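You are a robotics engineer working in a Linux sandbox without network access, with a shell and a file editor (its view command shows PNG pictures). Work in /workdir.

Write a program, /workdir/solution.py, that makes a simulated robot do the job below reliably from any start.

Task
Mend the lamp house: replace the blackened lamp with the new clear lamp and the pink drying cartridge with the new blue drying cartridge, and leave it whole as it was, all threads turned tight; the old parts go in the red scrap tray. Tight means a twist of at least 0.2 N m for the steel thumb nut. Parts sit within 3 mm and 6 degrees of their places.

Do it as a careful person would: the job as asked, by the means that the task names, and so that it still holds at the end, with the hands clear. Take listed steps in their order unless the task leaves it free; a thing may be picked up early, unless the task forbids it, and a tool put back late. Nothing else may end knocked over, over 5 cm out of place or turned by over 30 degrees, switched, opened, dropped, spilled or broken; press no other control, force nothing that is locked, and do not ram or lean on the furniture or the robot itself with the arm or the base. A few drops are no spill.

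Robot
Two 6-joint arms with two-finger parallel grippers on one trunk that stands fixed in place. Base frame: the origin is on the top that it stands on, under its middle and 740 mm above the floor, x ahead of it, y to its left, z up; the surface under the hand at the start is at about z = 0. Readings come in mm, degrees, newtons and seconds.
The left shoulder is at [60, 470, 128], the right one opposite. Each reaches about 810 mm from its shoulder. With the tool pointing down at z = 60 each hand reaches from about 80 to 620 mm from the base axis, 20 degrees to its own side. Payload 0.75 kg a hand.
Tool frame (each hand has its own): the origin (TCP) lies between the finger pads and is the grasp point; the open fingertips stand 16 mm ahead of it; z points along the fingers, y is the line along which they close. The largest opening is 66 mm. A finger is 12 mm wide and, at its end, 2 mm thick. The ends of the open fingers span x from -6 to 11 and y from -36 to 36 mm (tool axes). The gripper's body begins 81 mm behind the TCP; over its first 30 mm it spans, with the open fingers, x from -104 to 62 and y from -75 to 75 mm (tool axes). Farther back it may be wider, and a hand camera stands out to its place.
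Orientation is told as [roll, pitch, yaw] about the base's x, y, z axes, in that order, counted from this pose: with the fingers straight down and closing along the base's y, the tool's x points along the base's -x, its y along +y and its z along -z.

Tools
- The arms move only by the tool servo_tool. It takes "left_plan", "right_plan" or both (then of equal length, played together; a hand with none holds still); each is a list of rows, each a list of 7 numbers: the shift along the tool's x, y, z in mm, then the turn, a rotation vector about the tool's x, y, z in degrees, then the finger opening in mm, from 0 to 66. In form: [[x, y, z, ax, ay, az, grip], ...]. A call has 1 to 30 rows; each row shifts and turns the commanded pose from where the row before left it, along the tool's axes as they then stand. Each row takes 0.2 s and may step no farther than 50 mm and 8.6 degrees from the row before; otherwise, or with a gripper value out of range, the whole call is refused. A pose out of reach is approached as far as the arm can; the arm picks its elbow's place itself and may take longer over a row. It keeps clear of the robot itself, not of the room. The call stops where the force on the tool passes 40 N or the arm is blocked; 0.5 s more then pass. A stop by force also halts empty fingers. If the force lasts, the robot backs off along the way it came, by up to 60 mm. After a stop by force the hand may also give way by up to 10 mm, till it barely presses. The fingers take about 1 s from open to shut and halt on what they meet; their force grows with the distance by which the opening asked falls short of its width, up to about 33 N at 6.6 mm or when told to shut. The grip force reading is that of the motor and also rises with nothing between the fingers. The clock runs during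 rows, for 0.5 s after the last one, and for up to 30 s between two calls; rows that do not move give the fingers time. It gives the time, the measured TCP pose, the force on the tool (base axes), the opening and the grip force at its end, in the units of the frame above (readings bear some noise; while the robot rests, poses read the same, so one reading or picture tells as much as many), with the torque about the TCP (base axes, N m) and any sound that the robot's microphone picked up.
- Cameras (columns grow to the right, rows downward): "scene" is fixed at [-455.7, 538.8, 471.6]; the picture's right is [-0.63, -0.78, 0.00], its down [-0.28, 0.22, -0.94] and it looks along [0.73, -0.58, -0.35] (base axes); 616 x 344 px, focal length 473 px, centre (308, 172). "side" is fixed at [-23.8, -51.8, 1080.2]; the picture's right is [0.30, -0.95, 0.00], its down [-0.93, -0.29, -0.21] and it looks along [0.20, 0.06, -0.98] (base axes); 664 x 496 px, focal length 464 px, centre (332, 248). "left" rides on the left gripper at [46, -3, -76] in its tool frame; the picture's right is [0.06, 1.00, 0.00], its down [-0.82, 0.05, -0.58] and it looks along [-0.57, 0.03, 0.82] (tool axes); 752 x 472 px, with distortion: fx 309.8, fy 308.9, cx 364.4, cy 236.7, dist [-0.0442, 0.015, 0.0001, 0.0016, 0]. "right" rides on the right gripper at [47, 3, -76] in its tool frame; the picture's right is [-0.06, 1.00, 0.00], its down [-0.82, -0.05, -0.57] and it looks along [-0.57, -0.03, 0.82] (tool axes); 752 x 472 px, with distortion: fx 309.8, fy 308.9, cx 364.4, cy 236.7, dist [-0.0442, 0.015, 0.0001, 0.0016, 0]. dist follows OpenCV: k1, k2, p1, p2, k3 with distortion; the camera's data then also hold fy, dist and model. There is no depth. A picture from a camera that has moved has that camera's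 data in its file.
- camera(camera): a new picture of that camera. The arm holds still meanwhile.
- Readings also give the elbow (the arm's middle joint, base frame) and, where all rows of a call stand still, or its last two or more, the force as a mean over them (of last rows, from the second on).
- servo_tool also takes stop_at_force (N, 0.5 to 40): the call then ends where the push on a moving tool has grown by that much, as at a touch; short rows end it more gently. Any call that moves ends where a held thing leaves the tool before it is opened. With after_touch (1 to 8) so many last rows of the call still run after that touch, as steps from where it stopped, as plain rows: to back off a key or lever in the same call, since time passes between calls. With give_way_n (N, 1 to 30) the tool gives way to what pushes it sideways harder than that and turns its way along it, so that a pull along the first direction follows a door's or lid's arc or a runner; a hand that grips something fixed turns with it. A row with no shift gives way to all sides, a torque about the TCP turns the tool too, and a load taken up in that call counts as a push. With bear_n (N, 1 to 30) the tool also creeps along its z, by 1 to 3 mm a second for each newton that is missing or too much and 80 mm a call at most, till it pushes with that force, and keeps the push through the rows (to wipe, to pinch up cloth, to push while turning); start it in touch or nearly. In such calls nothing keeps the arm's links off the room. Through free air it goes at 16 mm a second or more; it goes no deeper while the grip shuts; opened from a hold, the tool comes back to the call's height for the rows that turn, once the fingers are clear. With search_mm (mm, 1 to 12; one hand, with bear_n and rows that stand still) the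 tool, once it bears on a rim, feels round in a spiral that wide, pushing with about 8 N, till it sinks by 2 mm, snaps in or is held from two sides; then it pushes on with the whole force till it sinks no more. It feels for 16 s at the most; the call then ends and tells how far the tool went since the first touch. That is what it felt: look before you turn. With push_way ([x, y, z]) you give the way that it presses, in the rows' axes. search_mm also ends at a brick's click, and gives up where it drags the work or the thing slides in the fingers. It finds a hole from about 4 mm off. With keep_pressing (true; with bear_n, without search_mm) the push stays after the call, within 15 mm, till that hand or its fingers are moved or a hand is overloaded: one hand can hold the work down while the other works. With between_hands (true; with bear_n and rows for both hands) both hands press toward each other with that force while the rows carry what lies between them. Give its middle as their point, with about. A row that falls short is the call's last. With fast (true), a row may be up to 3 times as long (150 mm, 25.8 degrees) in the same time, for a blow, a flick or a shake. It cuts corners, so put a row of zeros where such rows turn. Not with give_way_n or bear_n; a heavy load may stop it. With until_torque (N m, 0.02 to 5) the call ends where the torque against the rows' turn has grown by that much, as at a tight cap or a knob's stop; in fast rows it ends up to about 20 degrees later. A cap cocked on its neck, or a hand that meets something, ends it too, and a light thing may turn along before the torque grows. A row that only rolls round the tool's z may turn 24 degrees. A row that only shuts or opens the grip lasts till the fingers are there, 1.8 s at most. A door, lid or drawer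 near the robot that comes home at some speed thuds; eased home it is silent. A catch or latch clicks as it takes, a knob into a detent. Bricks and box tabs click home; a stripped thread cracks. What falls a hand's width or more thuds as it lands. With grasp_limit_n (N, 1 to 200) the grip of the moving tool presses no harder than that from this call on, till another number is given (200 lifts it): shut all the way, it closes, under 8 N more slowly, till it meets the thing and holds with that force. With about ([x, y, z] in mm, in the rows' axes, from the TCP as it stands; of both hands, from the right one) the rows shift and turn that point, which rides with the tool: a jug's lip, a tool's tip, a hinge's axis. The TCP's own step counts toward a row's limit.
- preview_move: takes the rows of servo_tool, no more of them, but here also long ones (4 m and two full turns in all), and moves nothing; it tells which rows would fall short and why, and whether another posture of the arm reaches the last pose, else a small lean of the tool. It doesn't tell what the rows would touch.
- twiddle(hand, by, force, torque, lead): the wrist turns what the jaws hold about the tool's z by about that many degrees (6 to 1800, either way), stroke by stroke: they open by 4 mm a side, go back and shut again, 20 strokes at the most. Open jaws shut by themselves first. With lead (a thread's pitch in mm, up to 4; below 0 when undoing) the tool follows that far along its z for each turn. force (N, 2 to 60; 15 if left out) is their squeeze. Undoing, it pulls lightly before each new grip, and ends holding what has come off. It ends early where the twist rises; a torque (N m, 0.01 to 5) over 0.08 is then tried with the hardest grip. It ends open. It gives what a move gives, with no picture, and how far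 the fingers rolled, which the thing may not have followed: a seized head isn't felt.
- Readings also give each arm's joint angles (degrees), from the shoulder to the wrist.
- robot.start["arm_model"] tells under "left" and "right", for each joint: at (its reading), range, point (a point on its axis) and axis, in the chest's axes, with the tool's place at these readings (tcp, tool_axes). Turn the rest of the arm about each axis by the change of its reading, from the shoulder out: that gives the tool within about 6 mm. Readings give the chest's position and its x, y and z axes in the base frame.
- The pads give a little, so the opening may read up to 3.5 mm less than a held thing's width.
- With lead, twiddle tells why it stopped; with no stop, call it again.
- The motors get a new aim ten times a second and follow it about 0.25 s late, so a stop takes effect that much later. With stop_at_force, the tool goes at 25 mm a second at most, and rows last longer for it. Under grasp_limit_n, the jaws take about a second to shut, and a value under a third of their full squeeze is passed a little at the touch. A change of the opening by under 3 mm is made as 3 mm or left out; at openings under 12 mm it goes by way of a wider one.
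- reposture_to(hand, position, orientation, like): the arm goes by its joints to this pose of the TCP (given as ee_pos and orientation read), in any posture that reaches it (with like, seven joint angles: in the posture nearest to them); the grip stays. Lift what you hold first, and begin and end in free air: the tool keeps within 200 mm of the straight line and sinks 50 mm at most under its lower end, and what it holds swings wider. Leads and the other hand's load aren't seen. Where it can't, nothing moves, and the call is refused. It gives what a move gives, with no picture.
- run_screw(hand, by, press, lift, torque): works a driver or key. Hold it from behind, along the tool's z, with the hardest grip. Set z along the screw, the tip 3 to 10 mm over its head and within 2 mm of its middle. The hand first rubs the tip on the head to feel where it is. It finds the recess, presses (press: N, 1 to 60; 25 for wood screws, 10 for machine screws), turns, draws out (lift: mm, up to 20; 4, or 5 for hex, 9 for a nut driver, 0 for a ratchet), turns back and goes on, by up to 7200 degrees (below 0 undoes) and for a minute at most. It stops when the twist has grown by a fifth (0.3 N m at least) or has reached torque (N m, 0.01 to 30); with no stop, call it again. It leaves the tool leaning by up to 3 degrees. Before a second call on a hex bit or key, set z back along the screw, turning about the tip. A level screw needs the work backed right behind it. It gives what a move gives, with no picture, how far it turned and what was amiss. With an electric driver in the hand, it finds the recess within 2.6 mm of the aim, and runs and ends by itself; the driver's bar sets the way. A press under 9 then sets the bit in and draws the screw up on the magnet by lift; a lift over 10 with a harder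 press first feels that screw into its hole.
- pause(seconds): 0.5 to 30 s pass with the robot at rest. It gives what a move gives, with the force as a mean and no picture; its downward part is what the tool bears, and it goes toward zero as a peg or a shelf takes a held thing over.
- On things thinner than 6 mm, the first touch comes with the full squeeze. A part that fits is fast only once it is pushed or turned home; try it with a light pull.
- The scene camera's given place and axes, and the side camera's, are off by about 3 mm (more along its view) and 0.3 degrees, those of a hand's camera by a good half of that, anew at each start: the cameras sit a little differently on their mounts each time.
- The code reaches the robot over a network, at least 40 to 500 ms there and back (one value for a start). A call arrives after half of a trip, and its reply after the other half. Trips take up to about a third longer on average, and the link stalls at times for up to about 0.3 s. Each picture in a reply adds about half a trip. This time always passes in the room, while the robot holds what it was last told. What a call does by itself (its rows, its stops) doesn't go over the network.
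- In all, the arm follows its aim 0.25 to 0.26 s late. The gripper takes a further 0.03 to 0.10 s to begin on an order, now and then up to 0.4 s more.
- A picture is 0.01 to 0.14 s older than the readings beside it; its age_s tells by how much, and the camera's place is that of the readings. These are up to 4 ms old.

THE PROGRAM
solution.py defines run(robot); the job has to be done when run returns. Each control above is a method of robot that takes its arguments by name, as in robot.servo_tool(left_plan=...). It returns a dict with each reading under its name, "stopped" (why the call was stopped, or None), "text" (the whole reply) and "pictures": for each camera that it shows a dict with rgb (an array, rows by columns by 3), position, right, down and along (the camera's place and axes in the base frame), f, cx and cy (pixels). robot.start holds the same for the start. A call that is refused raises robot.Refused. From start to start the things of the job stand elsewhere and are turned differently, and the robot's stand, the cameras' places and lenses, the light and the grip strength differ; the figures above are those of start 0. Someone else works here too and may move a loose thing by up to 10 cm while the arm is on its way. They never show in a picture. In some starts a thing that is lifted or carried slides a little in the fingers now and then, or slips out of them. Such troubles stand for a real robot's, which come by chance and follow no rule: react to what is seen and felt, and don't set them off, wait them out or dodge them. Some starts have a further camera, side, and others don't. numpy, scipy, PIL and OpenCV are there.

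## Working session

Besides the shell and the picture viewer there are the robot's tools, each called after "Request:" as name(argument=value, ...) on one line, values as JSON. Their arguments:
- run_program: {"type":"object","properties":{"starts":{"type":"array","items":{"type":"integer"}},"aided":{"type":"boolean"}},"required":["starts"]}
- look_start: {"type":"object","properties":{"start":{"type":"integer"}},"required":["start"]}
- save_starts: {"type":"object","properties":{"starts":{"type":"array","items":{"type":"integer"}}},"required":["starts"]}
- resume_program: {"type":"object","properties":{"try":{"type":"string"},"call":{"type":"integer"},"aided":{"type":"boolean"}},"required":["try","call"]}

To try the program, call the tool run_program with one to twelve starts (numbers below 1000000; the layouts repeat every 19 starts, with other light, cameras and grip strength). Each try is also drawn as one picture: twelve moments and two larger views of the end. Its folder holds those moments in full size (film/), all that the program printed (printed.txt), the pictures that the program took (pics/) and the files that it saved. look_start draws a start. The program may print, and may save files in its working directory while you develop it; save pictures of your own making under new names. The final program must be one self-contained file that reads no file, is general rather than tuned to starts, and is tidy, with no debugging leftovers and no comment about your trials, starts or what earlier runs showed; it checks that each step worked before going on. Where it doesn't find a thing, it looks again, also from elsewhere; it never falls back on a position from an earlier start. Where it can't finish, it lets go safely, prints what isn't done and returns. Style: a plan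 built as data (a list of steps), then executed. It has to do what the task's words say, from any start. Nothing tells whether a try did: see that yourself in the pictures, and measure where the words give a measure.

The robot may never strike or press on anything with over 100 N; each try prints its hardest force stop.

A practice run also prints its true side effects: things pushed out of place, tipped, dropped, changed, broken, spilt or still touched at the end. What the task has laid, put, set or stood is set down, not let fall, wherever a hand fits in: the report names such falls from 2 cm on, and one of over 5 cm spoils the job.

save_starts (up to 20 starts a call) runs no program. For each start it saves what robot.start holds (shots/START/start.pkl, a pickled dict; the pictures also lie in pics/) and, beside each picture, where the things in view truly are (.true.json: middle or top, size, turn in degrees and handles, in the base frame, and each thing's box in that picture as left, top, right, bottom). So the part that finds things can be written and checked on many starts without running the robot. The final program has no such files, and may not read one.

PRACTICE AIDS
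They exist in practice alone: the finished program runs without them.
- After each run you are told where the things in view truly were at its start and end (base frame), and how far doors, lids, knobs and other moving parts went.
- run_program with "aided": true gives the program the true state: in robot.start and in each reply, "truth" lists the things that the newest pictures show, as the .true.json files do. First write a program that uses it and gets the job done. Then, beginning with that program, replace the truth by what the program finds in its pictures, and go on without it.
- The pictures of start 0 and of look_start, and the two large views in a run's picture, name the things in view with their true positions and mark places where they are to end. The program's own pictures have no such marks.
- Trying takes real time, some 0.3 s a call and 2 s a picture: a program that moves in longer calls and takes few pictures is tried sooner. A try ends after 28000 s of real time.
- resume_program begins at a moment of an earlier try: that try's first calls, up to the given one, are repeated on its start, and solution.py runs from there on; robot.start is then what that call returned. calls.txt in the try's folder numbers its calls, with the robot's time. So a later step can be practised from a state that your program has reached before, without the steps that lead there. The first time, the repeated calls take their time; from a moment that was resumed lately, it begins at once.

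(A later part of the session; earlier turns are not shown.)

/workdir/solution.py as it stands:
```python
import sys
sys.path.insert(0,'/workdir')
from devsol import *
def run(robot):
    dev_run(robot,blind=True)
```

```bash
cd /workdir; cat src/f_eyes.py
```

```text
# ------------------------------------------------------------------ finding the things and calibrating the arms

class Eyes:
    """Keeps the room's model true to the pictures."""

    ERRORS = np.array([1.5, 1.5, 1.5, 3, 3, 3, 0.4, 0.4])

    def __init__(self, robot, room):
        self.robot, self.room = robot, room
        self.cameras = [name for name in robot.start["pictures"] if name not in ("left", "right")]
        self.sightings, self.priors = [], {}

    def fixed_views(self):
        return [View(self.robot.camera(camera=name)["pictures"][name]) for name in self.cameras]

    def travel(self, arm, goal):
        """Send the other arm home and take this one to a pose."""
        for mover, T in [(other, other.home) for other in self.room.arms if other is not arm] + [(arm, goal)]:
            if gap(mover.T, T)[0] > (1 if mover is arm else 50) or (mover is arm and gap(mover.T, T)[1] > 1):
                path = self.room.route(mover, T)
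                for stretch in (path[:-3], path[-3:]) if mover is arm and len(path) > 5 else (path,):
                    mover.follow(stretch, 32)

    def wake(self):
        """Raise the hands over all that stands on the table, and let the cameras find their fingers."""
        for arm in self.room.arms:
            arm.grip = 66.0
            way = arm.home[:3, 3] - arm.T[:3, 3]
            raised = np.array([shifted(arm.T, Z * max(way[2], 1) + share * way * (1, 1, 0)) for share in np.linspace(0, 1, 21)])
            arm.go(raised[np.argmax(arm.reach(raised)[3] > 3)], 30)
            inward = -np.sign(arm.home[1, 3])
            for yaw in (0, 40, 80):
                arm.go(pose(arm.home[:3, 3], turn(Z * yaw * inward) @ DOWN), 30)
                if arm.find_fingers():
                    break

    def sight(self, arm, view, landmark, reach):
        """Note where a hand's picture shows a landmark, whatever the arm's readings say."""
        self.room.prepare([view], landmark)
        view.blockers = [] if reach > 30 else view.blockers
        fit = seek_shape(view, self.room.whole(landmark), landmark.T, (15, 15, 15, 4, 4, 4), reach)
        log("sight", arm.side, landmark.name, fit, landmark.T)
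        if fit.share < 0.55 or fit.count < 50 or gap(fit.T, landmark.T)[1] > 14:
            return False
        weight = np.linalg.cholesky(np.linalg.inv(2 * fit.doubt + np.diag(np.square([0.5] * 3 + [0.15] * 3)))).T
        self.sightings.append((arm, arm.q, landmark, inv(arm.T) @ fit.T, weight))
        self.priors.setdefault(landmark, (flat(*landmark.resting()[1]), np.array([40, 40, 6])))
        return True

    def calibrate(self):
        """Fit the errors of the joints and the places of the landmarks to all sightings."""
        arms, marks = self.room.arms, list(self.priors)

        def unpack(x):
            return (dict(zip(arms, x[:16].reshape(2, 8) * self.ERRORS)),
                    {mark: self.priors[mark][0] @ flat(*(self.priors[mark][1] * own))
                     for mark, own in zip(marks, x[16:].reshape(-1, 3))})

        def misses(x):
            errors, places = unpack(x)
            rows = [x]
            for arm, q, mark, seen, weight in self.sightings:
                off = inv(arm.kin.forward(arm.kin.bent(q, errors[arm])) @ seen) @ places[mark]
                miss = weight @ np.r_[off[:3, 3], turn_of(off[:3, :3])]
                rows.append(miss / (1 + miss @ miss / 40) ** 0.25)
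            return np.concatenate(rows)

        errors, places = unpack(least_squares(misses, np.zeros(16 + 3 * len(marks)), max_nfev=30).x)
        for arm in arms:
            arm.errors = errors[arm]
        for mark in marks:
            mark.put(places[mark])
        log("errors", errors[arms[0]], errors[arms[1]])

    def overview(self):
        """Pictures from high above with both hands, placed by what they show of the tray and the house."""
        room, shots = self.room, []
        for arm in room.arms:
            mirror = np.array([1, np.sign(arm.home[1, 3]), 1])
            poses = np.array([pose((x, y, 335) * mirror, turn(Z * yaw) @ turn(Y * tilt) @ DOWN) for x, y, yaw, tilt in
                              product(range(-90, 451, 60), range(100, 401, 60), range(0, 360, 30), (-25, -10, 5))])
            _, reach, free = room.clearance(arm, poses, 66)
            poses = poses[(reach > 8) & (free > 28)]
            lenses = poses @ arm.mount
            for target in np.array([(170, 60, 0), (400, 100, 0), (130, 230, 0), (-60, 110, 0)]) * mirror:
                sights = np.einsum("nij,ni->nj", lenses[:, :3, :3], target - lenses[:, :3, 3])
                misses = np.linalg.norm(unit(sights) - unit((0, -0.25, 1)), axis=1) + np.linalg.norm(sights, axis=1) / 400
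                self.travel(arm, poses[np.argmin(misses)])
                shots.append((arm, arm.q, self.orient(arm)))
        for arm, q, view in shots:
            view.T = arm.kin.forward(arm.kin.bent(q, arm.errors)) @ arm.mount
        return [view for _, _, view in shots]

    def orient(self, arm):
        """Take a picture with a hand that is barely calibrated, and learn from the landmarks in it."""
        room, view = self.room, arm.look()
        for mark in (room.tray, room.house):
            if mark in self.priors:
                seen = self.sight(arm, view, mark, 30 if any(sighting[0] is arm for sighting in self.sightings) else 70)
            else:
                seen = (room.search(mark, [view]) and view.shows(view.project(carry(mark.T, mark.hull))).mean() > 0.75
                        and self.sight(arm, view, mark, 12))
            if seen:
                self.calibrate()
                view.T = arm.T @ arm.mount
            elif mark not in self.priors:
                mark.put(None)
        return view

    def survey(self):
        """Find the six things that stand on the table; a fixed camera that looks down on them anchors the landmarks."""
        room, fixed = self.room, self.fixed_views()
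        self.sightings, self.priors = [], {}
        self.calibrate()
        for thing in room.things[:6]:
            thing.put(None)
        views = fixed + self.overview()
        for thing in room.things[:6]:
            if thing not in self.priors:
                room.search(thing, views)
        for thing in (room.house, room.tray):
            if not thing.known:
                raise Hitch(f"the {thing.name} is not to be seen")
        for mark in (room.tray, room.house, room.holder):
            before = mark.place
            if mark.known and any(view.T[2, 2] < -0.6 for view in fixed) and room.search(mark, fixed, mark.middle, 30):
                if gap(mark.T, before)[1] < 6:
                    self.priors[mark] = (flat(*mark.resting()[1]), np.array([4, 4, 1]))
                mark.put(before)

    def tune(self, arm):
        """Look at the nearest landmarks from the postures that tell most about the arm's errors."""
        room = self.room
        marks = sorted((m for m in (room.house, room.holder, room.tray) if m.known),
                       key=lambda m: np.linalg.norm(m.middle - arm.kin.shoulder) - 150 * (m is room.house) + 60 * (m is room.tray))
        choices = []
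        for mark in marks[:2]:
            for T, q in zip(*room.vantages(arm, mark.T[:3, 3] + Z * 0.6 * mark.high[2], 135)):
                back = inv(mark.T)
                offs = [back @ arm.kin.forward(arm.kin.bent(q, 0.1 * e)) @ inv(T) @ mark.T for e in np.diag(self.ERRORS)]
                slopes = np.array([np.r_[off[:3, 3], 2 * turn_of(off[:3, :3])] for off in offs]) * 10
                choices.append((mark, T, q, slopes @ slopes.T))
        known, seen = np.eye(8), 0
        for _ in range(9):
            if seen == 5 or not choices:
                break
            gains = [np.linalg.slogdet(known + gain)[1] - np.abs(q - arm.posture).max() / 250
                     + 6 * (seen == 0) * (mark is marks[0]) + 30 * (seen == 0) * -T[2, 2] for mark, T, q, gain in choices]
            mark, T, _, gain = choices.pop(int(np.argmax(gains)))
            self.travel(arm, T)
            view = arm.look()
            if self.sight(arm, view, mark, (60, 35, 22)[min(seen, 2)]):
                self.calibrate()
                known, seen = known + gain, seen + 1
        if seen < 3:
            raise Hitch(f"the {arm.side} hand does not see its landmarks")

    def refresh(self):
        """Check with the fixed cameras that the larger things are still where they were."""
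        room, views = self.room, self.fixed_views()
        for thing in room.things:
            if thing.host is None and thing.known and not thing.perched and not isinstance(thing, Part):
                evidence = room.evidence(thing, views)
                if evidence.max() < 0.2 and evidence.min() < -0.15:
                    log("moved", thing.name, evidence)
                    room.search(thing, views, thing.middle, 140, thing.resting()[0])

    def look_at(self, target, distance):
        """A picture of a place, from as straight above as the nearest hand gets; None if no hand gets there."""
        room = self.room
        for arm in sorted(room.arms, key=lambda a: np.linalg.norm(a.kin.shoulder - target)):
            poses, postures = room.vantages(arm, target, distance)
            if len(poses) and room.hood.host is not arm:
                arm.grip = arm.grip if room.carried_by(arm) else 66.0
                self.travel(arm, poses[np.argmin(np.abs(postures - arm.posture).max(1) + 500 * poses[:, 2, 2])])
                return arm, arm.look()
        return None, None

    def hunt(self, thing):
        """Find a thing that is not where it was: with the fixed cameras, then with the hands from many places."""
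        room, views = self.room, self.fixed_views()
        near, before = thing.place[:3, 3] * (1, 1, 0), (thing.local, thing.floor, thing.perched)
        targets = [np.array([x, y, 0.0]) for x, y in product((-120, 110, 300, 480), (-260, -90, 90, 260))]
        targets = [near] + sorted(targets, key=lambda p: np.linalg.norm(p - near))
        if room.search(thing, views, near, 250):
            targets.insert(int(np.linalg.norm(thing.middle - near) > 130), thing.middle * (1, 1, 0))
        thing.local, thing.floor, thing.perched = before
        for rank, target in enumerate(targets):
            _, view = self.look_at(target, 190)
            if view and room.refind(thing, view, target, 240, thing.fallen and rank < 5):
                return
        if not thing.known:
            raise Hitch(f"the {thing.name} is not to be seen")

    def check(self, arm, thing, reach=14, view=None, **options):
        """Measure a thing's pose with the hand's camera. If it has moved or gone, the step starts over."""
        view = view or arm.look()
        before = thing.T
        if not (self.room.refit(thing, view, reach, **options) or self.room.refind(thing, view, thing.middle, 140)):
            thing.doubted = not isinstance(thing, Part)
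            if not thing.doubted:
                thing.lose()
            raise Hitch(f"the {thing.name} is not where it was")
        far, angle = gap(before, thing.T)
        if far > 22 or angle > 22:
            raise Hitch(f"the {thing.name} has moved")
        return view

    def in_hand(self, arm, part):
        """Measure how a part sits between the fingers."""
        if arm.width < part.grasp.width - 7:
            raise Hitch(f"the {part.name} has slipped out")
        view = arm.look()
        sigma = np.abs(np.array([(3.5, 0.4, 3.5), (0.6, 3.5, 0.6)]) @ part.local[:3, :3]).ravel()

        def slid(ways):
            return [arm.T @ pose((x, 0, 12 + z), turn(Y * angle)) @ pose(-12 * Z) @ part.local for x, z, angle in ways]

        fit = best_fit(view, part.shape, part.T, sigma, slid(
            [(0, 0, 0), (0, 5, 0), (0, 10, 0), (4, 3, 0), (-4, 3, 0), (0, 0, 8), (0, 0, -8)]))
        log("in hand", part.name, fit, part.T)
        if fit.share < (0.75 if part is self.room.hood else 0.43):
            fits = [fit, seek_shape(view, part.shape, part.T, 3 * sigma, 45)]
            fits += [best_fit(view, part.shape, T, sigma, [T]) for T in slid(product([0], (0, 5), range(-90, 91, 12)))]
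            fit = max(fits, key=lambda f: f.share * (f.count > 25) - 0.1 * (f is not fits[0]))
            log("in hand again", part.name, fit, part.T)
        if fit.share > 0.43:
            part.put(inv(arm.T) @ fit.T, arm)
        return view
```

```bash
cd /workdir; sed -n 1,290p src/g_job.py
```

```text
# ------------------------------------------------------------------ the job

class Mender:
    TRIES = 8

    def __init__(self, robot):
        self.arms = [Arm(robot, side) for side in ("left", "right")]
        self.room = Room(self.arms)
        self.eyes = Eyes(robot, self.room)
        self.hand, self.origin, self.last, self.bumped, self.clicks = None, None, None, False, 0

    def steps(self):
        room, eyes = self.room, self.eyes
        nuts = list(zip(room.nuts, NUT_SEATS))
        return [("raise the hands", eyes.wake),
                ("find the things", eyes.survey),
                *[(f"calibrate the {arm.side} arm", eyes.tune, arm) for arm in self.arms],
                ("bring the lamp house within reach", self.fetch_house),
                *[("take off a thumb nut", self.set_aside, nut) for nut, _ in nuts],
                ("take off the hood", self.set_aside, room.hood),
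                ("tell the lamp from the cartridge", self.inspect),
                ("put the blackened lamp in the tray", self.scrap, room.old_lamp),
                ("fit the clear lamp", self.fit, room.new_lamp, LAMP_SEAT),
                ("put the pink cartridge in the tray", self.scrap, room.old_cartridge),
                ("fit the blue cartridge", self.fit, room.new_cartridge, CARTRIDGE_SEAT),
                ("put on the hood", self.fit, room.hood, HOOD_SEAT),
                *[("put on and tighten a thumb nut", self.fit, nut, seat) for nut, seat in nuts],
                ("put the lamp house back", self.return_house),
                ("take the hands clear", self.clear)]

    # ---- steps

    def fetch_house(self):
        """Choose the hand for the nuts, and slide the lamp house the least way that lets it reach both from above."""
        room, house = self.room, self.room.house
        arm = self.hand = min(self.arms, key=lambda a: np.linalg.norm(a.kin.shoulder - house.middle)
                              - 0.2 * np.linalg.norm(a.kin.shoulder - room.tray.middle))
        if self.origin is None:
            self.origin = self.last = house.T

        def in_reach(shift, spare):
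            tops = [carry(house.T @ seat, Z * 64) + shift for seat in NUT_SEATS]
            return arm.reach([arm.spun(pose(top + spare * unit((top - arm.kin.shoulder) * (1, 1, 0)), DOWN), 0)
                              for top in tops])[3].min() > 0

        for _ in range(3):
            if in_reach(0, 0):
                return
            shifts = sorted(product(range(-120, 121, 12), range(-120, 121, 12), [0]), key=np.linalg.norm)
            shift = next((s for s in shifts if in_reach(s, 16) and room.distance(
                carry(house.T, house.hull) + np.linspace(0.3, 1, 4)[:, None, None] * s, [house]).min() > 8), None)
            if shift is None:
                break
            self.slide_house(shifted(house.T, shift))
        raise Hitch("the thumb nuts are out of reach")

    def return_house(self):
        """Undo the way that the hands have moved the lamp house, if it is worth it."""
        house = self.room.house
        for allowed in ((28, 12), (32, 20), (38, 25)):
            self.track()
            if np.less(gap(house.T, self.origin), allowed).all():
                return
            self.slide_house(self.origin)
        raise Hitch("the lamp house is not back in its place")

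    def set_aside(self, part):
        room = self.room
        side = np.sign(self.hand.home[1, 3])

        def costs(spots):
            crowding = sum(np.clip(1 - np.linalg.norm(spots - thing.middle, axis=1) / 260, 0, 1) * weight
                           for thing, weight in ((room.new_lamp, 12), (room.new_cartridge, 12), (room.house, 6)) if thing.known)
            reach = np.linalg.norm(spots - self.hand.kin.shoulder, axis=1)
            return (np.linalg.norm(spots - room.house.middle, axis=1) / 60 + crowding + np.clip((reach - 480) / 20, 0, 9)
                    + np.clip((270 - reach) / 20, 0, 9) + np.clip((160 - side * spots[:, 1]) / 60, 0, 5))

        kept = [site.T[:3, 3] for site in room.table_sites(room.hood, costs, 1)[:1] if part is not room.hood]
        self.bring(part, lambda: room.table_sites(
            part, lambda spots: costs(spots) + sum(9 * (np.linalg.norm(spots - p, axis=1) < 130) for p in kept), 60),
            lambda: part.host is None and not part.perched and part.T[2, 2] > 0.9
            and room.distance(carry(part.T, part.hull), [part]).min() > 10)

    def inspect(self):
        """The closed house looks the same from both ends; the open one tells which end is which."""
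        room, arm, house = self.room, self.hand, self.room.house
        poses, postures = room.vantages(arm, house.T[:3, 3] + Z * 45, 125)
        self.eyes.travel(arm, poses[np.argmin(np.abs(postures - arm.posture).max(1) + 1000 * poses[:, 2, 2])])
        view = arm.look()
        room.prepare([view], house)
        fits = [seek_shape(view, room.whole(house), T, (5, 5, 2, 0.7, 0.7, 3), 14, True) for T in (house.T, house.T @ HALF_TURN)]
        pink = [view.classes["pink"][tuple(np.round(view.project(carry(fit.T @ CARTRIDGE_SEAT, Z * 48))).astype(int)[::-1])]
                for fit in fits]
        scores = [fit.share + 0.2 * p for fit, p in zip(fits, pink)]
        log("inspect", *fits, pink)
        if max(scores) < 0.5 or abs(scores[0] - scores[1]) < 0.08:
            raise Hitch("the inside of the lamp house is not clear to see")
        house.put(fits[int(np.argmax(scores))].T)
        if scores[1] > scores[0]:
            room.hood.put(room.hood.T @ HALF_TURN)
            self.origin, self.last = self.origin @ HALF_TURN, self.last @ HALF_TURN

    def scrap(self, part):
        self.bring(part, lambda: self.room.tray_sites(part), lambda: part.floor > 0)

    def fit(self, part, seat):
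        self.bring(part, lambda: [self.room.house_site(part, seat)], lambda: part.host is self.room.house)
        if part in self.room.nuts:
            self.tighten(part)
        elif part is not self.room.hood:
            self.press_home(part)

    def clear(self):
        self.eyes.travel(self.arms[0], self.arms[0].home)

    # ---- sliding the lamp house

    def track(self):
        """When someone else has moved the lamp house, the place where it belongs moves with it."""
        now = self.room.house.T
        if max(gap(self.last, now)) > 22 and not self.bumped:
            self.origin = now @ inv(self.last) @ self.origin
        self.last, self.bumped = now, False

    def slide_house(self, goal):
        """Drag the lamp house by its handle. It yields only lengthwise, so it goes sideways or round in tacks."""
        room, arm, house = self.room, self.hand, self.room.house
        costs = [room.access(arm, house, grasp, [Site(house.T), Site(goal)])[0].sum() for grasp in house.grasps]
        if np.isinf(min(costs)):
            raise Hitch("the handle of the lamp house is out of reach")
        grasp = house.grasp = house.grasps[int(np.argmin(costs))]
        arm.grip = grasp.opening
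        self.approach(arm, house, lambda: house.T @ grasp.T, room.BACK_OFF)
        self.close_in(arm, house, lambda: house.T @ grasp.T)
        self.grip(arm, house)
        held = inv(arm.T) @ house.T
        along, across, _ = carry(inv(house.T), goal[:3, 3])
        detour = abs(across) + 2 * gap(house.T, goal)[1]
        pairs = int(detour / 20) + 1
        tack = max(detour - abs(along) / 2, 0) / pairs * np.sign(along)
        stops = [between(house.T, goal, t) @ pose(X * tack * (i % 2)) for i, t in enumerate(np.linspace(0, 1, 2 * pairs + 1))]
        for before, stop in zip(stops, stops[1:]):
            arm.push(stop @ inv(held), 8 * unit(stop[:3, 3] - before[:3, 3]) + 4 * Z, held[:3, 3], 3)
            log("slid", stop[:3, 3], (arm.T @ held)[:3, 3], arm)
        arm.push(arm.T, 0 * Z)
        house.put(arm.T @ held)
        house.put(flat(*house.resting()[1]))
        self.let_go(arm, grasp.opening)
        try:
            self.eyes.check(arm, house, 30)
        finally:
            self.last = house.T

    # ---- carrying

    def bring(self, part, goals, arrived):
        """Carry a part to one of the goals, with regrasps on the table where they are needed."""
        room, eyes = self.room, self.eyes
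        for _ in range(6):
            if not part.known or not (part.host or part.grasp):
                eyes.hunt(part)
            if arrived():
                return
            eyes.refresh()
            held = (part.host, part.grasp) if isinstance(part.host, Arm) else None
            sites = goals()
            for room.slack in (0.0, 1.0, 2.0):
                hop = room.plan(part, sites, self.hand, held) if sites else None
                if hop:
                    break
            else:
                thing = room.house if held or part.host else part
                arm, view = eyes.look_at(thing.middle, 150)
                if view:
                    room.refit_round(thing, eyes.check(arm, thing, 30, view))
                raise Hitch(f"there is no way to carry the {part.name} there")
            room.troubles.append((part, hop.arm, hop.grasp))
            if not held:
                self.pick(hop.arm, part, hop.grasp, hop.start)
            self.place(hop.arm, part, hop.site, hop.end @ inv(hop.grasp.T))
            room.troubles.pop()
        raise Hitch(f"the {part.name} does not get there")

    def pick(self, arm, part, grasp, tool):
        room, eyes = self.room, self.eyes
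        seated = part.host is room.house
        screwed = seated and part in room.nuts
        watched = room.house if seated else part
        hold = inv(part.T) @ (self.over_nut(part.T, self.sweep(part.T)[1]) if screwed else tool)
        lift = room.own_site(part).lift
        arm.grip, part.grasp = grasp.opening, grasp
        self.approach(arm, part, lambda: part.T @ hold, 40 if part in room.nuts else room.BACK_OFF)
        if screwed:
            held = self.unscrew(part)
        else:
            self.close_in(arm, watched, lambda: part.T @ hold)
            held = self.grip(arm, part)
        start = pose(np.r_[arm.T[:2, 3], (part.T @ hold)[2, 3]], arm.T[:3, :3])
        seat, part.floor = part.local, 0.0
        part.put(held, arm)
        if seated and not part.stands and not self.pull(arm, part):
            arm.push(arm.T, 0 * Z)
            part.put(seat, room.house)
            self.let_go(arm, grasp.opening)
            raise Hitch(f"the {part.name} does not come out")
        arm.go(shifted(start, Z * lift), 12)
        eyes.in_hand(arm, part)

    def approach(self, arm, part, goal, back):
        """Come up to a part along the fingers, with two looks on the way."""
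        watched = part.host or part
        self.eyes.travel(arm, goal() @ pose(-back * Z))
        self.room.refit_round(watched, self.eyes.check(arm, watched, 26))
        _, room, free = self.room.clearance(arm, [goal() @ pose(-Z * d) for d in (0, 12, 24)], arm.grip, without=[part])
        log("approach", room.min(), free.min())
        if room.min() < -3 or free.min() < -2.5:
            raise Hitch(f"there is no room to take the {part.name} this way")
        for distance, within in ((back, 3), (12 + back / 2, 3), (24, 1.5)):
            arm.settle(goal() @ pose(-distance * Z), within, height=within + 2.5, tries=3)
        self.eyes.check(arm, watched)

    def close_in(self, arm, watched, goal, within=1.2, point=(0, 0, 0)):
        """Go to a pose that depends on a thing's place, and look again until the two agree."""
        doubt = (2.5, 2.5, 1.5, 0.7, 0.7, 2)
        self.track()
        for _ in range(3):
            arm.settle(goal(), 0.7 * within, point, 1.2, pace=8)
            if self.room.carried_by(arm):
                self.room.refit(watched, arm.look(), 8, doubt, count=60)
            else:
                self.eyes.check(arm, watched, 10, doubt=doubt, share=0.32 if isinstance(watched, Part) else 0.45)
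            miss = carry(goal(), point) - carry(arm.T, point)
            log("miss", miss)
            if np.hypot(*miss[:2]) < within and abs(miss[2]) < 2:
                break

    def work(self, arm, end, forces, point, done=lambda: False, step=3.2):
        """Move straight up or down toward a pose, with the next force whenever the hand gets no further."""
        way, forces = Z * np.sign(end[2, 3] - arm.T[2, 3]), list(forces)

        def left():
            return (carry(end, point) - carry(arm.T, point)) @ way

        while forces and left() > 1 and not done():
            before = left()
            arm.push(shifted(end, -way * max(before - step, 0)), way * forces[0], point)
            log("work", forces[0], left(), arm)
            if arm.stopped:
                break
            if before - left() < 1.1:
                forces.pop(0)
        return left()

    def pull(self, arm, part):
        """Draw a part out of its socket. A tight one is twisted to and fro, as a hard pull would lift the lamp house."""
        start, foot, point = arm.T, part.T[:3, 3], part.local[:3, 3]
        self.work(arm, shifted(start, Z * 15), (5, 9), point)
        for stroke in range(18):
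            if part.T[2, 3] - foot[2] > 13:
                arm.go(shifted(start, Z * 30), 5, free=False)
            rise = part.T[2, 3] - foot[2]
            if rise > 20 or arm.stopped:
                break
            twisted = pose(foot + Z * (rise + 2), turn(Z * 8 * (-1) ** stroke)) @ pose(-foot) @ start
            arm.push(twisted, Z * (9 + 3 * (stroke // 3)), point, 2)
            log("twist", stroke, part.T[:3, 3] - foot, arm)
        return part.T[2, 3] - foot[2] > 20

    def grip(self, arm, part):
        """Shut the fingers on a part, and tell the pose that it takes between them."""
        grasp = part.grasp
        seen, meant, height = inv(arm.T) @ part.T, inv(grasp.T), carry(grasp.T, Z * 10)[2]
        arm.jaws(0)
        log("grip", part.name, arm.width)
        if not grasp.width - 4.5 < arm.width < grasp.width + 4:
            self.let_go(arm, grasp.opening)
            if part.host and seek_shape(arm.look(), part.shape, part.T, (3, 3, 3, 1, 1, 1), 14).share < 0.4:
                part.lose()
            raise Hitch(f"the fingers missed the {part.name}")
        axis = unit(seen[:3, 2] * (1, 0, 1) + meant[:3, 2] * Y)
        return pose(carry(seen, Z * height) * (1, 0, 1) - axis * height, swing(meant[:3, 2], axis) @ meant[:3, :3])

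    def let_go(self, arm, opening, back=Room.BACK_OFF):
        arm.jaws(opening)
        arm.go(arm.T @ pose((0, 0, -back)), 10)

    def place(self, arm, part, site, target):
        room, eyes = self.room, self.eyes
```

```bash
cd /workdir; sed -n 290,540p src/g_job.py; cat devlog.py; cat build.py
```

```text
        room, eyes = self.room, self.eyes
        support, local = site.support, site.local @ inv(site.T) @ target
        if site.host and part in room.nuts:
            seat = support.T @ site.local
            local = inv(support.T) @ self.over_nut(seat, self.sweep(seat)[0]) @ inv(part.grasp.T)

        def above(height):
            return shifted(support.T @ local if support else local, Z * height) @ inv(part.local)

        if site.host and part is room.hood:
            self.peek(arm, part, above(site.lift))
        eyes.travel(arm, above(site.lift))
        view = eyes.in_hand(arm, part)
        if support and part is not room.hood:
            eyes.check(arm, support, 24, view)
        if site.host:
            return self.mount(arm, part, site.local, above)
        arm.settle(above(22), 2.0, part.local[:3, 3], 3, pace=10, tries=3)
        self.work(arm, above(0), (1.5, 3), part.local[:3, 3], step=6)
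        height = arm.T[2, 3] - above(0)[2, 3]
        log("set down", part.name, height, arm)
        if height > 7:
            room.taken.append(part.middle)
            arm.go(above(site.lift), 12)
            raise Hitch(f"something is in the way of the {part.name}")
        part.put(part.T)
        part.floor = site.floor
        arm.jaws(0, 1.5)
        self.let_go(arm, part.grasp.opening, room.BACK_OFF if part not in room.nuts else 45)
        eyes.check(arm, part, 20)

    # ---- putting parts on the lamp house

    def peek(self, arm, part, over):
        """The hood in the hand hides what is below it, so look at the lamp house from beside it."""
        poses = np.array([over @ pose((0, way * 75, 0)) for way in (-1, 1)])
        _, room, free = self.room.clearance(arm, poses, arm.width, part)
        self.eyes.travel(arm, poses[np.argmax(np.minimum(room, free))])
        self.eyes.check(arm, self.room.house, 24, self.eyes.in_hand(arm, part))

    def mount(self, arm, part, seat, above):
        room, eyes = self.room, self.eyes
        depth, forces = {room.hood: (12, (2, 4)), room.new_lamp: (11, (3, 7)),
                         room.new_cartridge: (13.7, (3, 8, 13, 18))}.get(part, (9, (2,)))
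        point = carry(part.local, Z * (63 if part is room.hood else 0))
        if part is room.hood:
            arm.settle(above(depth + 3), 0.5, point, pace=8, tries=10)
        else:
            arm.settle(above(depth + 20), 1.5, point, 4, tries=3)
            eyes.check(arm, room.house, 10, eyes.in_hand(arm, part))
            self.close_in(arm, room.house, lambda: above(depth + 4), 0.8, point)
        log("mark", "mount")
        self.clicks = self.heard()
        left = self.work(arm, above(-3), forces, point) - 3
        if part in room.nuts:
            return self.start_thread(part, seat)
        if left > 4:
            arm.bear(-Z, 8, search_mm=5)
            sunk = "sank" in arm.text
            log("searched", arm.stopped)
            arm.relax()
            left = self.work(arm, pose(np.r_[arm.T[:2, 3], above(-3)[2, 3]], arm.T[:3, :3]), forces, point) - 3
            if left > depth - (2 if sunk else 5):
                arm.go(above(depth + 25), 8)
                raise Hitch(f"the {part.name} does not go in")
        arm.push(arm.T, 0 * Z)
        part.put(seat, room.house)
        self.let_go(arm, part.grasp.opening - 2)
        eyes.check(arm, room.house)

    def heard(self):
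        return sum(arm.clicks for arm in self.arms)

    def press_home(self, part):
        """Press a part into its socket with the shut fingertips: the lamp till it clicks, the cartridge to its stop."""
        room, eyes, arm, tip = self.room, self.eyes, self.hand, np.array([3.4, 0, 16.1])
        clicks = part is room.new_lamp
        if clicks and self.heard() > self.clicks:
            return
        arm.grip = 0.0
        grasp = Grasp(pose(Z * part.high[2], DOWN) @ pose(-tip), 0, 0)
        hold = inv(part.T) @ room.access(arm, part, grasp, [Site(part.T)])[1][0]

        def over(height):
            return shifted(part.T @ hold, Z * height)

        eyes.travel(arm, over(45))
        eyes.check(arm, room.house, 26)
        self.close_in(arm, room.house, lambda: over(12), 1.5, tip)
        left = self.work(arm, over(-8), (4, 11, 17, 23, 29, 35), tip,
                         lambda: self.heard() > self.clicks if clicks else arm.force[2] > 29) - 8
        arm.push(arm.T, 0 * Z)
        arm.go(over(45), 10)
        log("pressed", left, self.heard() - self.clicks)
        if left < -6:
            part.lose()
            raise Hitch(f"the {part.name} is not in its socket")
        if left > 5.5 or (clicks and self.heard() == self.clicks):
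            raise Hitch(f"the {part.name} is not home")

    # ---- the thumb nuts

    def over_nut(self, T, spin):
        """The tool's pose for a nut at T, with the last joint at the given angle."""
        grasp = self.room.nuts[0].grasps[0].T
        return self.hand.spun(T @ pose(Z * grasp[2, 3], DOWN), spin) @ pose(-X * grasp[0, 3])

    def sweep(self, T):
        """The widest range of the last joint through which the hand can turn a nut at T."""
        spins = np.arange(-165, 166, 15)
        _, _, free = self.room.clearance(self.hand, [self.over_nut(T, spin) for spin in spins], 34, without=[self.room.house])
        runs = [(a, b) for a, b in product(range(len(spins)), repeat=2) if a + 4 <= b and (free[a:b + 1] > 0).all()]
        if not runs:
            raise Hitch("there is no room to turn a thumb nut")
        return spins[list(max(runs, key=lambda run: run[1] - run[0]))]

    @staticmethod
    def against_creep(nut, home):
        """The strokes make the lamp house creep, so they lean back toward where the nut was."""
        way = (home - nut.middle) * (1, 1, 0)
        return unit(way) * min(1.5 * np.linalg.norm(way), 10)

    def unscrew(self, nut):
        """Undo a nut stroke by stroke; in the later strokes a light pull lifts it as soon as it is free."""
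        arm, house, home = self.hand, self.room.house, nut.middle
        low, high = self.sweep(nut.T)
        for _ in range(int(10 * 360 / (high - low))):
            self.close_in(arm, house, lambda: self.over_nut(nut.T, high), 1.3)
            held, before, lean = self.grip(arm, nut), arm.T[2, 3], self.against_creep(nut, home)
            if nut.local[2, 3] - NUT_SEATS[0][2, 3] < 3.5:
                turned = arm.roll(low - high, (high - low) / 360, lean=lean)
            else:
                turned = arm.roll(low - high, rest=7, lean=lean, bear_n=2, push_way=[0, 0, -1])
            log("stroke", turned, arm.T[2, 3] - before, arm)
            if arm.T[2, 3] - before < 6 and (arm.T[2, 3] - before > 1.6 or nut.local[2, 3] > 100.6):
                arm.bear(Z, 3, 10)
                log("tug", arm.T[2, 3] - before, arm)
            if arm.T[2, 3] - before > 4:
                return held
            nut.local = shifted(nut.local, Z * min(-turned / 360, 102 - nut.local[2, 3]))
            arm.jaws(nut.grasp.opening - 2)
            arm.roll(high - arm.q[5])
        self.let_go(arm, nut.grasp.opening, 40)
        raise Hitch("a thumb nut does not come off")

    def start_thread(self, nut, seat):
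        """Turn a nut onto its stud, and let go of it only when a light pull shows that the thread holds."""
        arm, house = self.hand, self.room.house
        start = arm.T
        if self.room.troubles.count((nut, arm, nut.grasp)) > 2:
            arm.bear(-Z, 3, search_mm=4)
            log("searched", arm.stopped)
        turned = arm.roll(self.sweep(house.T @ seat)[1] - arm.q[5], bear_n=3, until_torque=TIGHT)
        log("first stroke", turned, arm.T[2, 3] - start[2, 3], arm)
        cocked, before = bool(arm.stopped), arm.T[2, 3]
        if cocked:
            arm.roll(-turned - 10, rest=3, bear_n=2, push_way=[0, 0, -1])
        else:
            arm.bear(Z, 3, 10)
            if 1 < arm.T[2, 3] - before < 4:
                arm.bear(Z, 4, 10)
        log("tug", arm.T[2, 3] - before, arm)
        if cocked or arm.T[2, 3] - before > 3.5:
            arm.go(shifted(start, Z * 30), 6)
            raise Hitch("a thumb nut does not take the thread")
        nut.put(shifted(seat, Z * (6 - turned / 360)), house)

    def tighten(self, nut):
        """Turn a nut down stroke by stroke till the twist stops it, and a short turn in a new grip stops too."""
        arm, house, turns, stops = self.hand, self.room.house, 102 - nut.local[2, 3], 0
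        (low, high), home = self.sweep(nut.T), nut.middle
        if gap(arm.T, self.over_nut(nut.T, low))[0] > 12:
            arm.grip = nut.grasp.opening
            self.approach(arm, nut, lambda: self.over_nut(nut.T, low), 40)
        while stops < 2 and turns < 9:
            angle, pace = (32, 3) if stops else (high - low, 22 if turns + (high - low) / 360 < 5.6 else 10)
            first = np.clip(arm.q[5], low, high - angle)
            arm.jaws(nut.grasp.opening - 2)
            arm.roll(first - arm.q[5])
            self.close_in(arm, house, lambda: self.over_nut(nut.T, first), 1.3)
            self.grip(arm, nut)
            turned = arm.roll(angle, -angle / 360, 2, pace, self.against_creep(nut, home) * (pace > 10), until_torque=TIGHT)
            log("stroke", turned, turns, arm)
            turns, stops = turns + turned / 360, (stops + 1) * bool(arm.stopped)
            nut.put(pose(np.r_[nut.local[:2, 3], max(102 - turns, 96)]), house)
        self.let_go(arm, nut.grasp.opening, 40)
        if turns < 5:
            self.pick(arm, nut, nut.grasp, None)
            raise Hitch("a thumb nut jams before it is down")
        if stops < 2:
            raise Hitch("a thumb nut does not get tight")

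    # ---- running the plan

    def recover(self):
        """After a hitch: note what has slipped out of a hand, back away from what was hit, and find what is in doubt."""
        for arm in self.arms:
            blocked = "force" in (arm.stopped or "") or "block" in (arm.stopped or "")
            for part in self.room.carried_by(arm):
                arm.jaws(0)
                if arm.width < part.grasp.width - 7:
                    part.lose()
            loaded = self.room.carried_by(arm)
            if not loaded and not arm.grip:
                arm.jaws(min(arm.width + 12, 66))
            if blocked:
                self.bumped = True
                arm.go(shifted(arm.T, 25 * (Z if loaded else -arm.T[:3, 2])), 6, free=False)
                arm.aim = arm.read
        for thing in self.room.things:
            if thing.doubted:
                thing.doubted = False
                self.eyes.hunt(thing)

    def attempt(self, name, action, *arguments):
        for tried in range(self.TRIES):
            try:
                if tried:
                    self.recover()
                action(*arguments)
                return True
            except (Hitch, ValueError, cv2.error) as hitch:
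                print(f"{name}: {hitch}")
                log("HITCH", hitch)
        return False

    def let_go_of_all(self):
        for arm in self.arms:
            for part in self.room.carried_by(arm):
                self.bring(part, lambda: self.room.table_sites(
                    part, lambda spots: np.linalg.norm(spots - part.middle, axis=1) / 100, 60), lambda: part.host is None)
        self.clear()


def run(robot):
    mender = Mender(robot)
    steps = mender.steps()
    while steps and mender.attempt(*steps[0]):
        steps.pop(0)
    if steps:
        mender.attempt("let go safely", mender.let_go_of_all)
        print("Not done: " + "; ".join(name for name, *_ in steps) + ".")
    else:
        print("The lamp house is mended.")

# ---- dev only
import pickle, os, time, re
np.set_printoptions(suppress=True, linewidth=200, precision=1)
LOG = dict(file=None, robot=None, job=None, step=0)
def fmt(x):
    if isinstance(x, Fit): return 'fit %.2f/%d' % (x.share, x.count)
    if isinstance(x, Hop): return '%s g%d c%.1f->%s%s' % (x.arm.side, round(np.degrees(np.arccos(-x.grasp.T[2, 2]))), x.grasp.cost, x.site.T[:3, 3].round(), 'H' if x.site.host else 'T' if x.site.floor else '')
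    if isinstance(x, Arm):
        extra = [l for l in x.text.split('\n') if not l.startswith(('left_', 'right_', 'chest', 'time_s', 'stops so far', 'stopped in', 'heard')) and 'joints allow' not in l]
        m = re.search(x.side + r'_ft_torque: (.*)', x.text)
        return 'p%s w%.1f F%s M%s %s' % (x.T[:3, 3], x.width, x.force, m and m.group(1), ' '.join(extra)[:300])
    if isinstance(x, (float, np.floating)): return '%.2f' % x
    return str(x)
MID = {'blackened lamp': 28, 'clear lamp': 28, 'pink cartridge': 24, 'blue cartridge': 24, 'thumb nut': 8.5, 'hood': 45}
def true_of(name, T):
    r = LOG['robot']
    if not r or not r.truth or name not in MID: return ''
    c = carry(T, Z * MID[name]); ts = [t for t in r.truth if all(w in t['name'] for w in name.split())]
    if not ts: return ' T:unseen'
    t = min(ts, key=lambda t: np.linalg.norm(c - (t.get('centre') or t.get('top'))))
    return ' T:err%s tilt %.1f/%s' % (c - (t.get('centre') or t.get('top')), angle_between(T[:3, 2], Z), t.get('tilt', 0))
def log(tag, *a):
    a = list(a)
    if tag == 'HITCH' and not isinstance(a[0], Hitch):
        import traceback; print(''.join(traceback.format_exception(a[0])[-4:]))
    if tag in ('refit', 'in hand', 'in hand again') and LOG['job'] and LOG['file']:
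        j = LOG['job']
        with open('fits.pkl', 'ab') as f: pickle.dump(dict(pic=LOG['robot'].pic, tag=tag, name=a[0], fit=a[1].T, guess=a[2], arms={m.side: (m.read, m.errors, m.mount, m.width) for m in j.arms},
            things=[(t.local, t.host.side if isinstance(t.host, Arm) else t.host and 'house', t.floor) for t in j.room.things]), f)
    if len(a) > 1 and isinstance(a[-2], Fit) and isinstance(a[-1], np.ndarray):
        D = inv(a[-1]) @ a[-2].T; a[-1] = '%s %s @%s' % (D[:3, 3], turn_of(D[:3, :3]), a[-2].T[:3, 3]) + true_of(a[-3], a[-2].T)
    r = LOG['robot']
    line = '%s %s %s' % ('[%d|%s]' % (r.n, r.pic) if r else '', tag, ' '.join(fmt(x) for x in a))
    if LOG['file']: LOG['file'].write(line + '\n'); LOG['file'].flush()
    elif LOG.get('echo'): print(line)
    if tag == 'mark' and LOG['job']: snapshot(a[0])
def snapshot(name):
    pickle.dump((LOG['robot'].n, LOG['step'], LOG['job']), open('state_%d_%s.pkl' % (LOG['robot'].n, name), 'wb'))
class Spy:
    def __init__(s, robot, n=0, blind=False):
        s.r, s.n, s.pic, s.truth, s.Refused = robot, n, '', None, robot.Refused
        s.start = dict(robot.start)
        if blind: s.start['pictures'] = {k: v for k, v in robot.start['pictures'].items() if k != 'side'}
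    def __reduce__(s): return (current, ())
    def __getattr__(s, name):
        def call(**k):
            out = getattr(s.r, name)(**k); s.n += 1
            if name == 'camera':
                s.truth = out.get('truth'); fs = sorted(f for f in os.listdir('pics') if f.endswith('png')) if os.path.isdir('pics') else ['']
                if LOG['step'] == 13 and s.truth and k['camera'] == 'side': log('TRUTH', [(t['centre'][2], t.get('tilt', 0)) for t in s.truth if 'blue' in t['name'] or 'clear' in t['name']])
                s.pic = max(fs, key=lambda f: int(f.split('_')[0] or 0)).split('_')[0]
            else:
                m = re.search(r'heard.*', out.get('text', ''))
                if m or out.get('stopped'): log('!', m and m.group(0) or '', (out.get('stopped') or '').split(';')[0][:110])
            return out
        return call
def current(): return LOG['robot']
def dev_run(robot, state=None, stop=99, blind=False, skip=(), fix=None, n=None):
    LOG['file'] = open('log.txt', 'w'); spy = LOG['robot'] = Spy(robot, 0, blind); first = 0
    if state:
        spy.n, first, job = pickle.load(open(state, 'rb'))
        class R: start = pickle.load(open('/workdir/shots/0/start.pkl', 'rb'))
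        new = Mender(R)
        for a, b in [(job, new), (job.eyes, new.eyes), (job.room, new.room), *zip(job.arms, new.arms), *zip(job.room.things, new.room.things)]:
            for k, v in b.__dict__.items():
                if k not in a.__dict__ or k in ('shape', 'grasps', 'patches', 'spots', 'fixed', 'rests', 'width') and not isinstance(a, Arm): setattr(a, k, v)
        if fix:
            for a in job.arms: a.take(robot.start); a.aim = a.read
            spy.n = n; LOG['job'] = job; fix(job)
    else: job = Mender(spy)
    LOG['job'] = job; t0 = time.time()
    for k, (name, *step) in enumerate(job.steps()):
        if first <= k < stop and k not in skip:
            LOG['step'] = k; log('STEP', k, name, 'cpu %d wall %d' % (time.process_time(), time.time() - t0)); snapshot('step%d' % k)
            if not job.attempt(name, *step): print('FAILED', k, name); break
            if k == 17: print('DONE')
            if k in (1, 3): log('WORLD', *['%s %s' % (t.name[:5], t.resting()[1].round()) if t.known else t.name + ' ?' for t in job.room.things[:6]])
    LOG['step'] = stop; snapshot('end'); print('calls', spy.n, 'wall', round(time.time() - t0), 'cpu', round(time.process_time()))
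def slipped(index, side='left', T=None):
    def fix(job):
        part = job.room.things[index]; arm = [a for a in job.arms if a.side == side][0]
        part.grasp = part.grasps[0]; part.put(inv(part.grasp.T), arm); arm.grip = 0.0; job.recover()
    return fix
def dev_load(robot, state):
    LOG['file'] = open('log.txt', 'w'); spy = LOG['robot'] = Spy(robot, 0, False); LOG['echo'] = True
    spy.n, first, job = pickle.load(open(state, 'rb')); LOG['job'] = job
    return job
def show(tag, arm, *names):
    c = LOG['robot'].camera(camera=arm.side)
    print(tag, fmt(arm), 'q', arm.q.round(2).tolist(), [(t['centre'], t.get('tilt', 0)) for n in names for t in c['truth'] if n in t['name']])
import glob,sys,re
src=''.join(open(f).read() for f in sorted(glob.glob('/workdir/src/*.py')))
open('/workdir/devsol.py','w').write(src+open('/workdir/devlog.py').read())
if len(sys.argv)>1 and sys.argv[1]=='final':
    open('/workdir/solution.py','w').write(''.join(l for l in src.splitlines(True) if not l.lstrip().startswith('log(')))
elif len(sys.argv)>1:
    open('/workdir/solution.py','w').write("import sys\nsys.path.insert(0,'/workdir')\nfrom devsol import *\ndef run(robot):\n    dev_run(robot,%s)\n"%sys.argv[1])
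```

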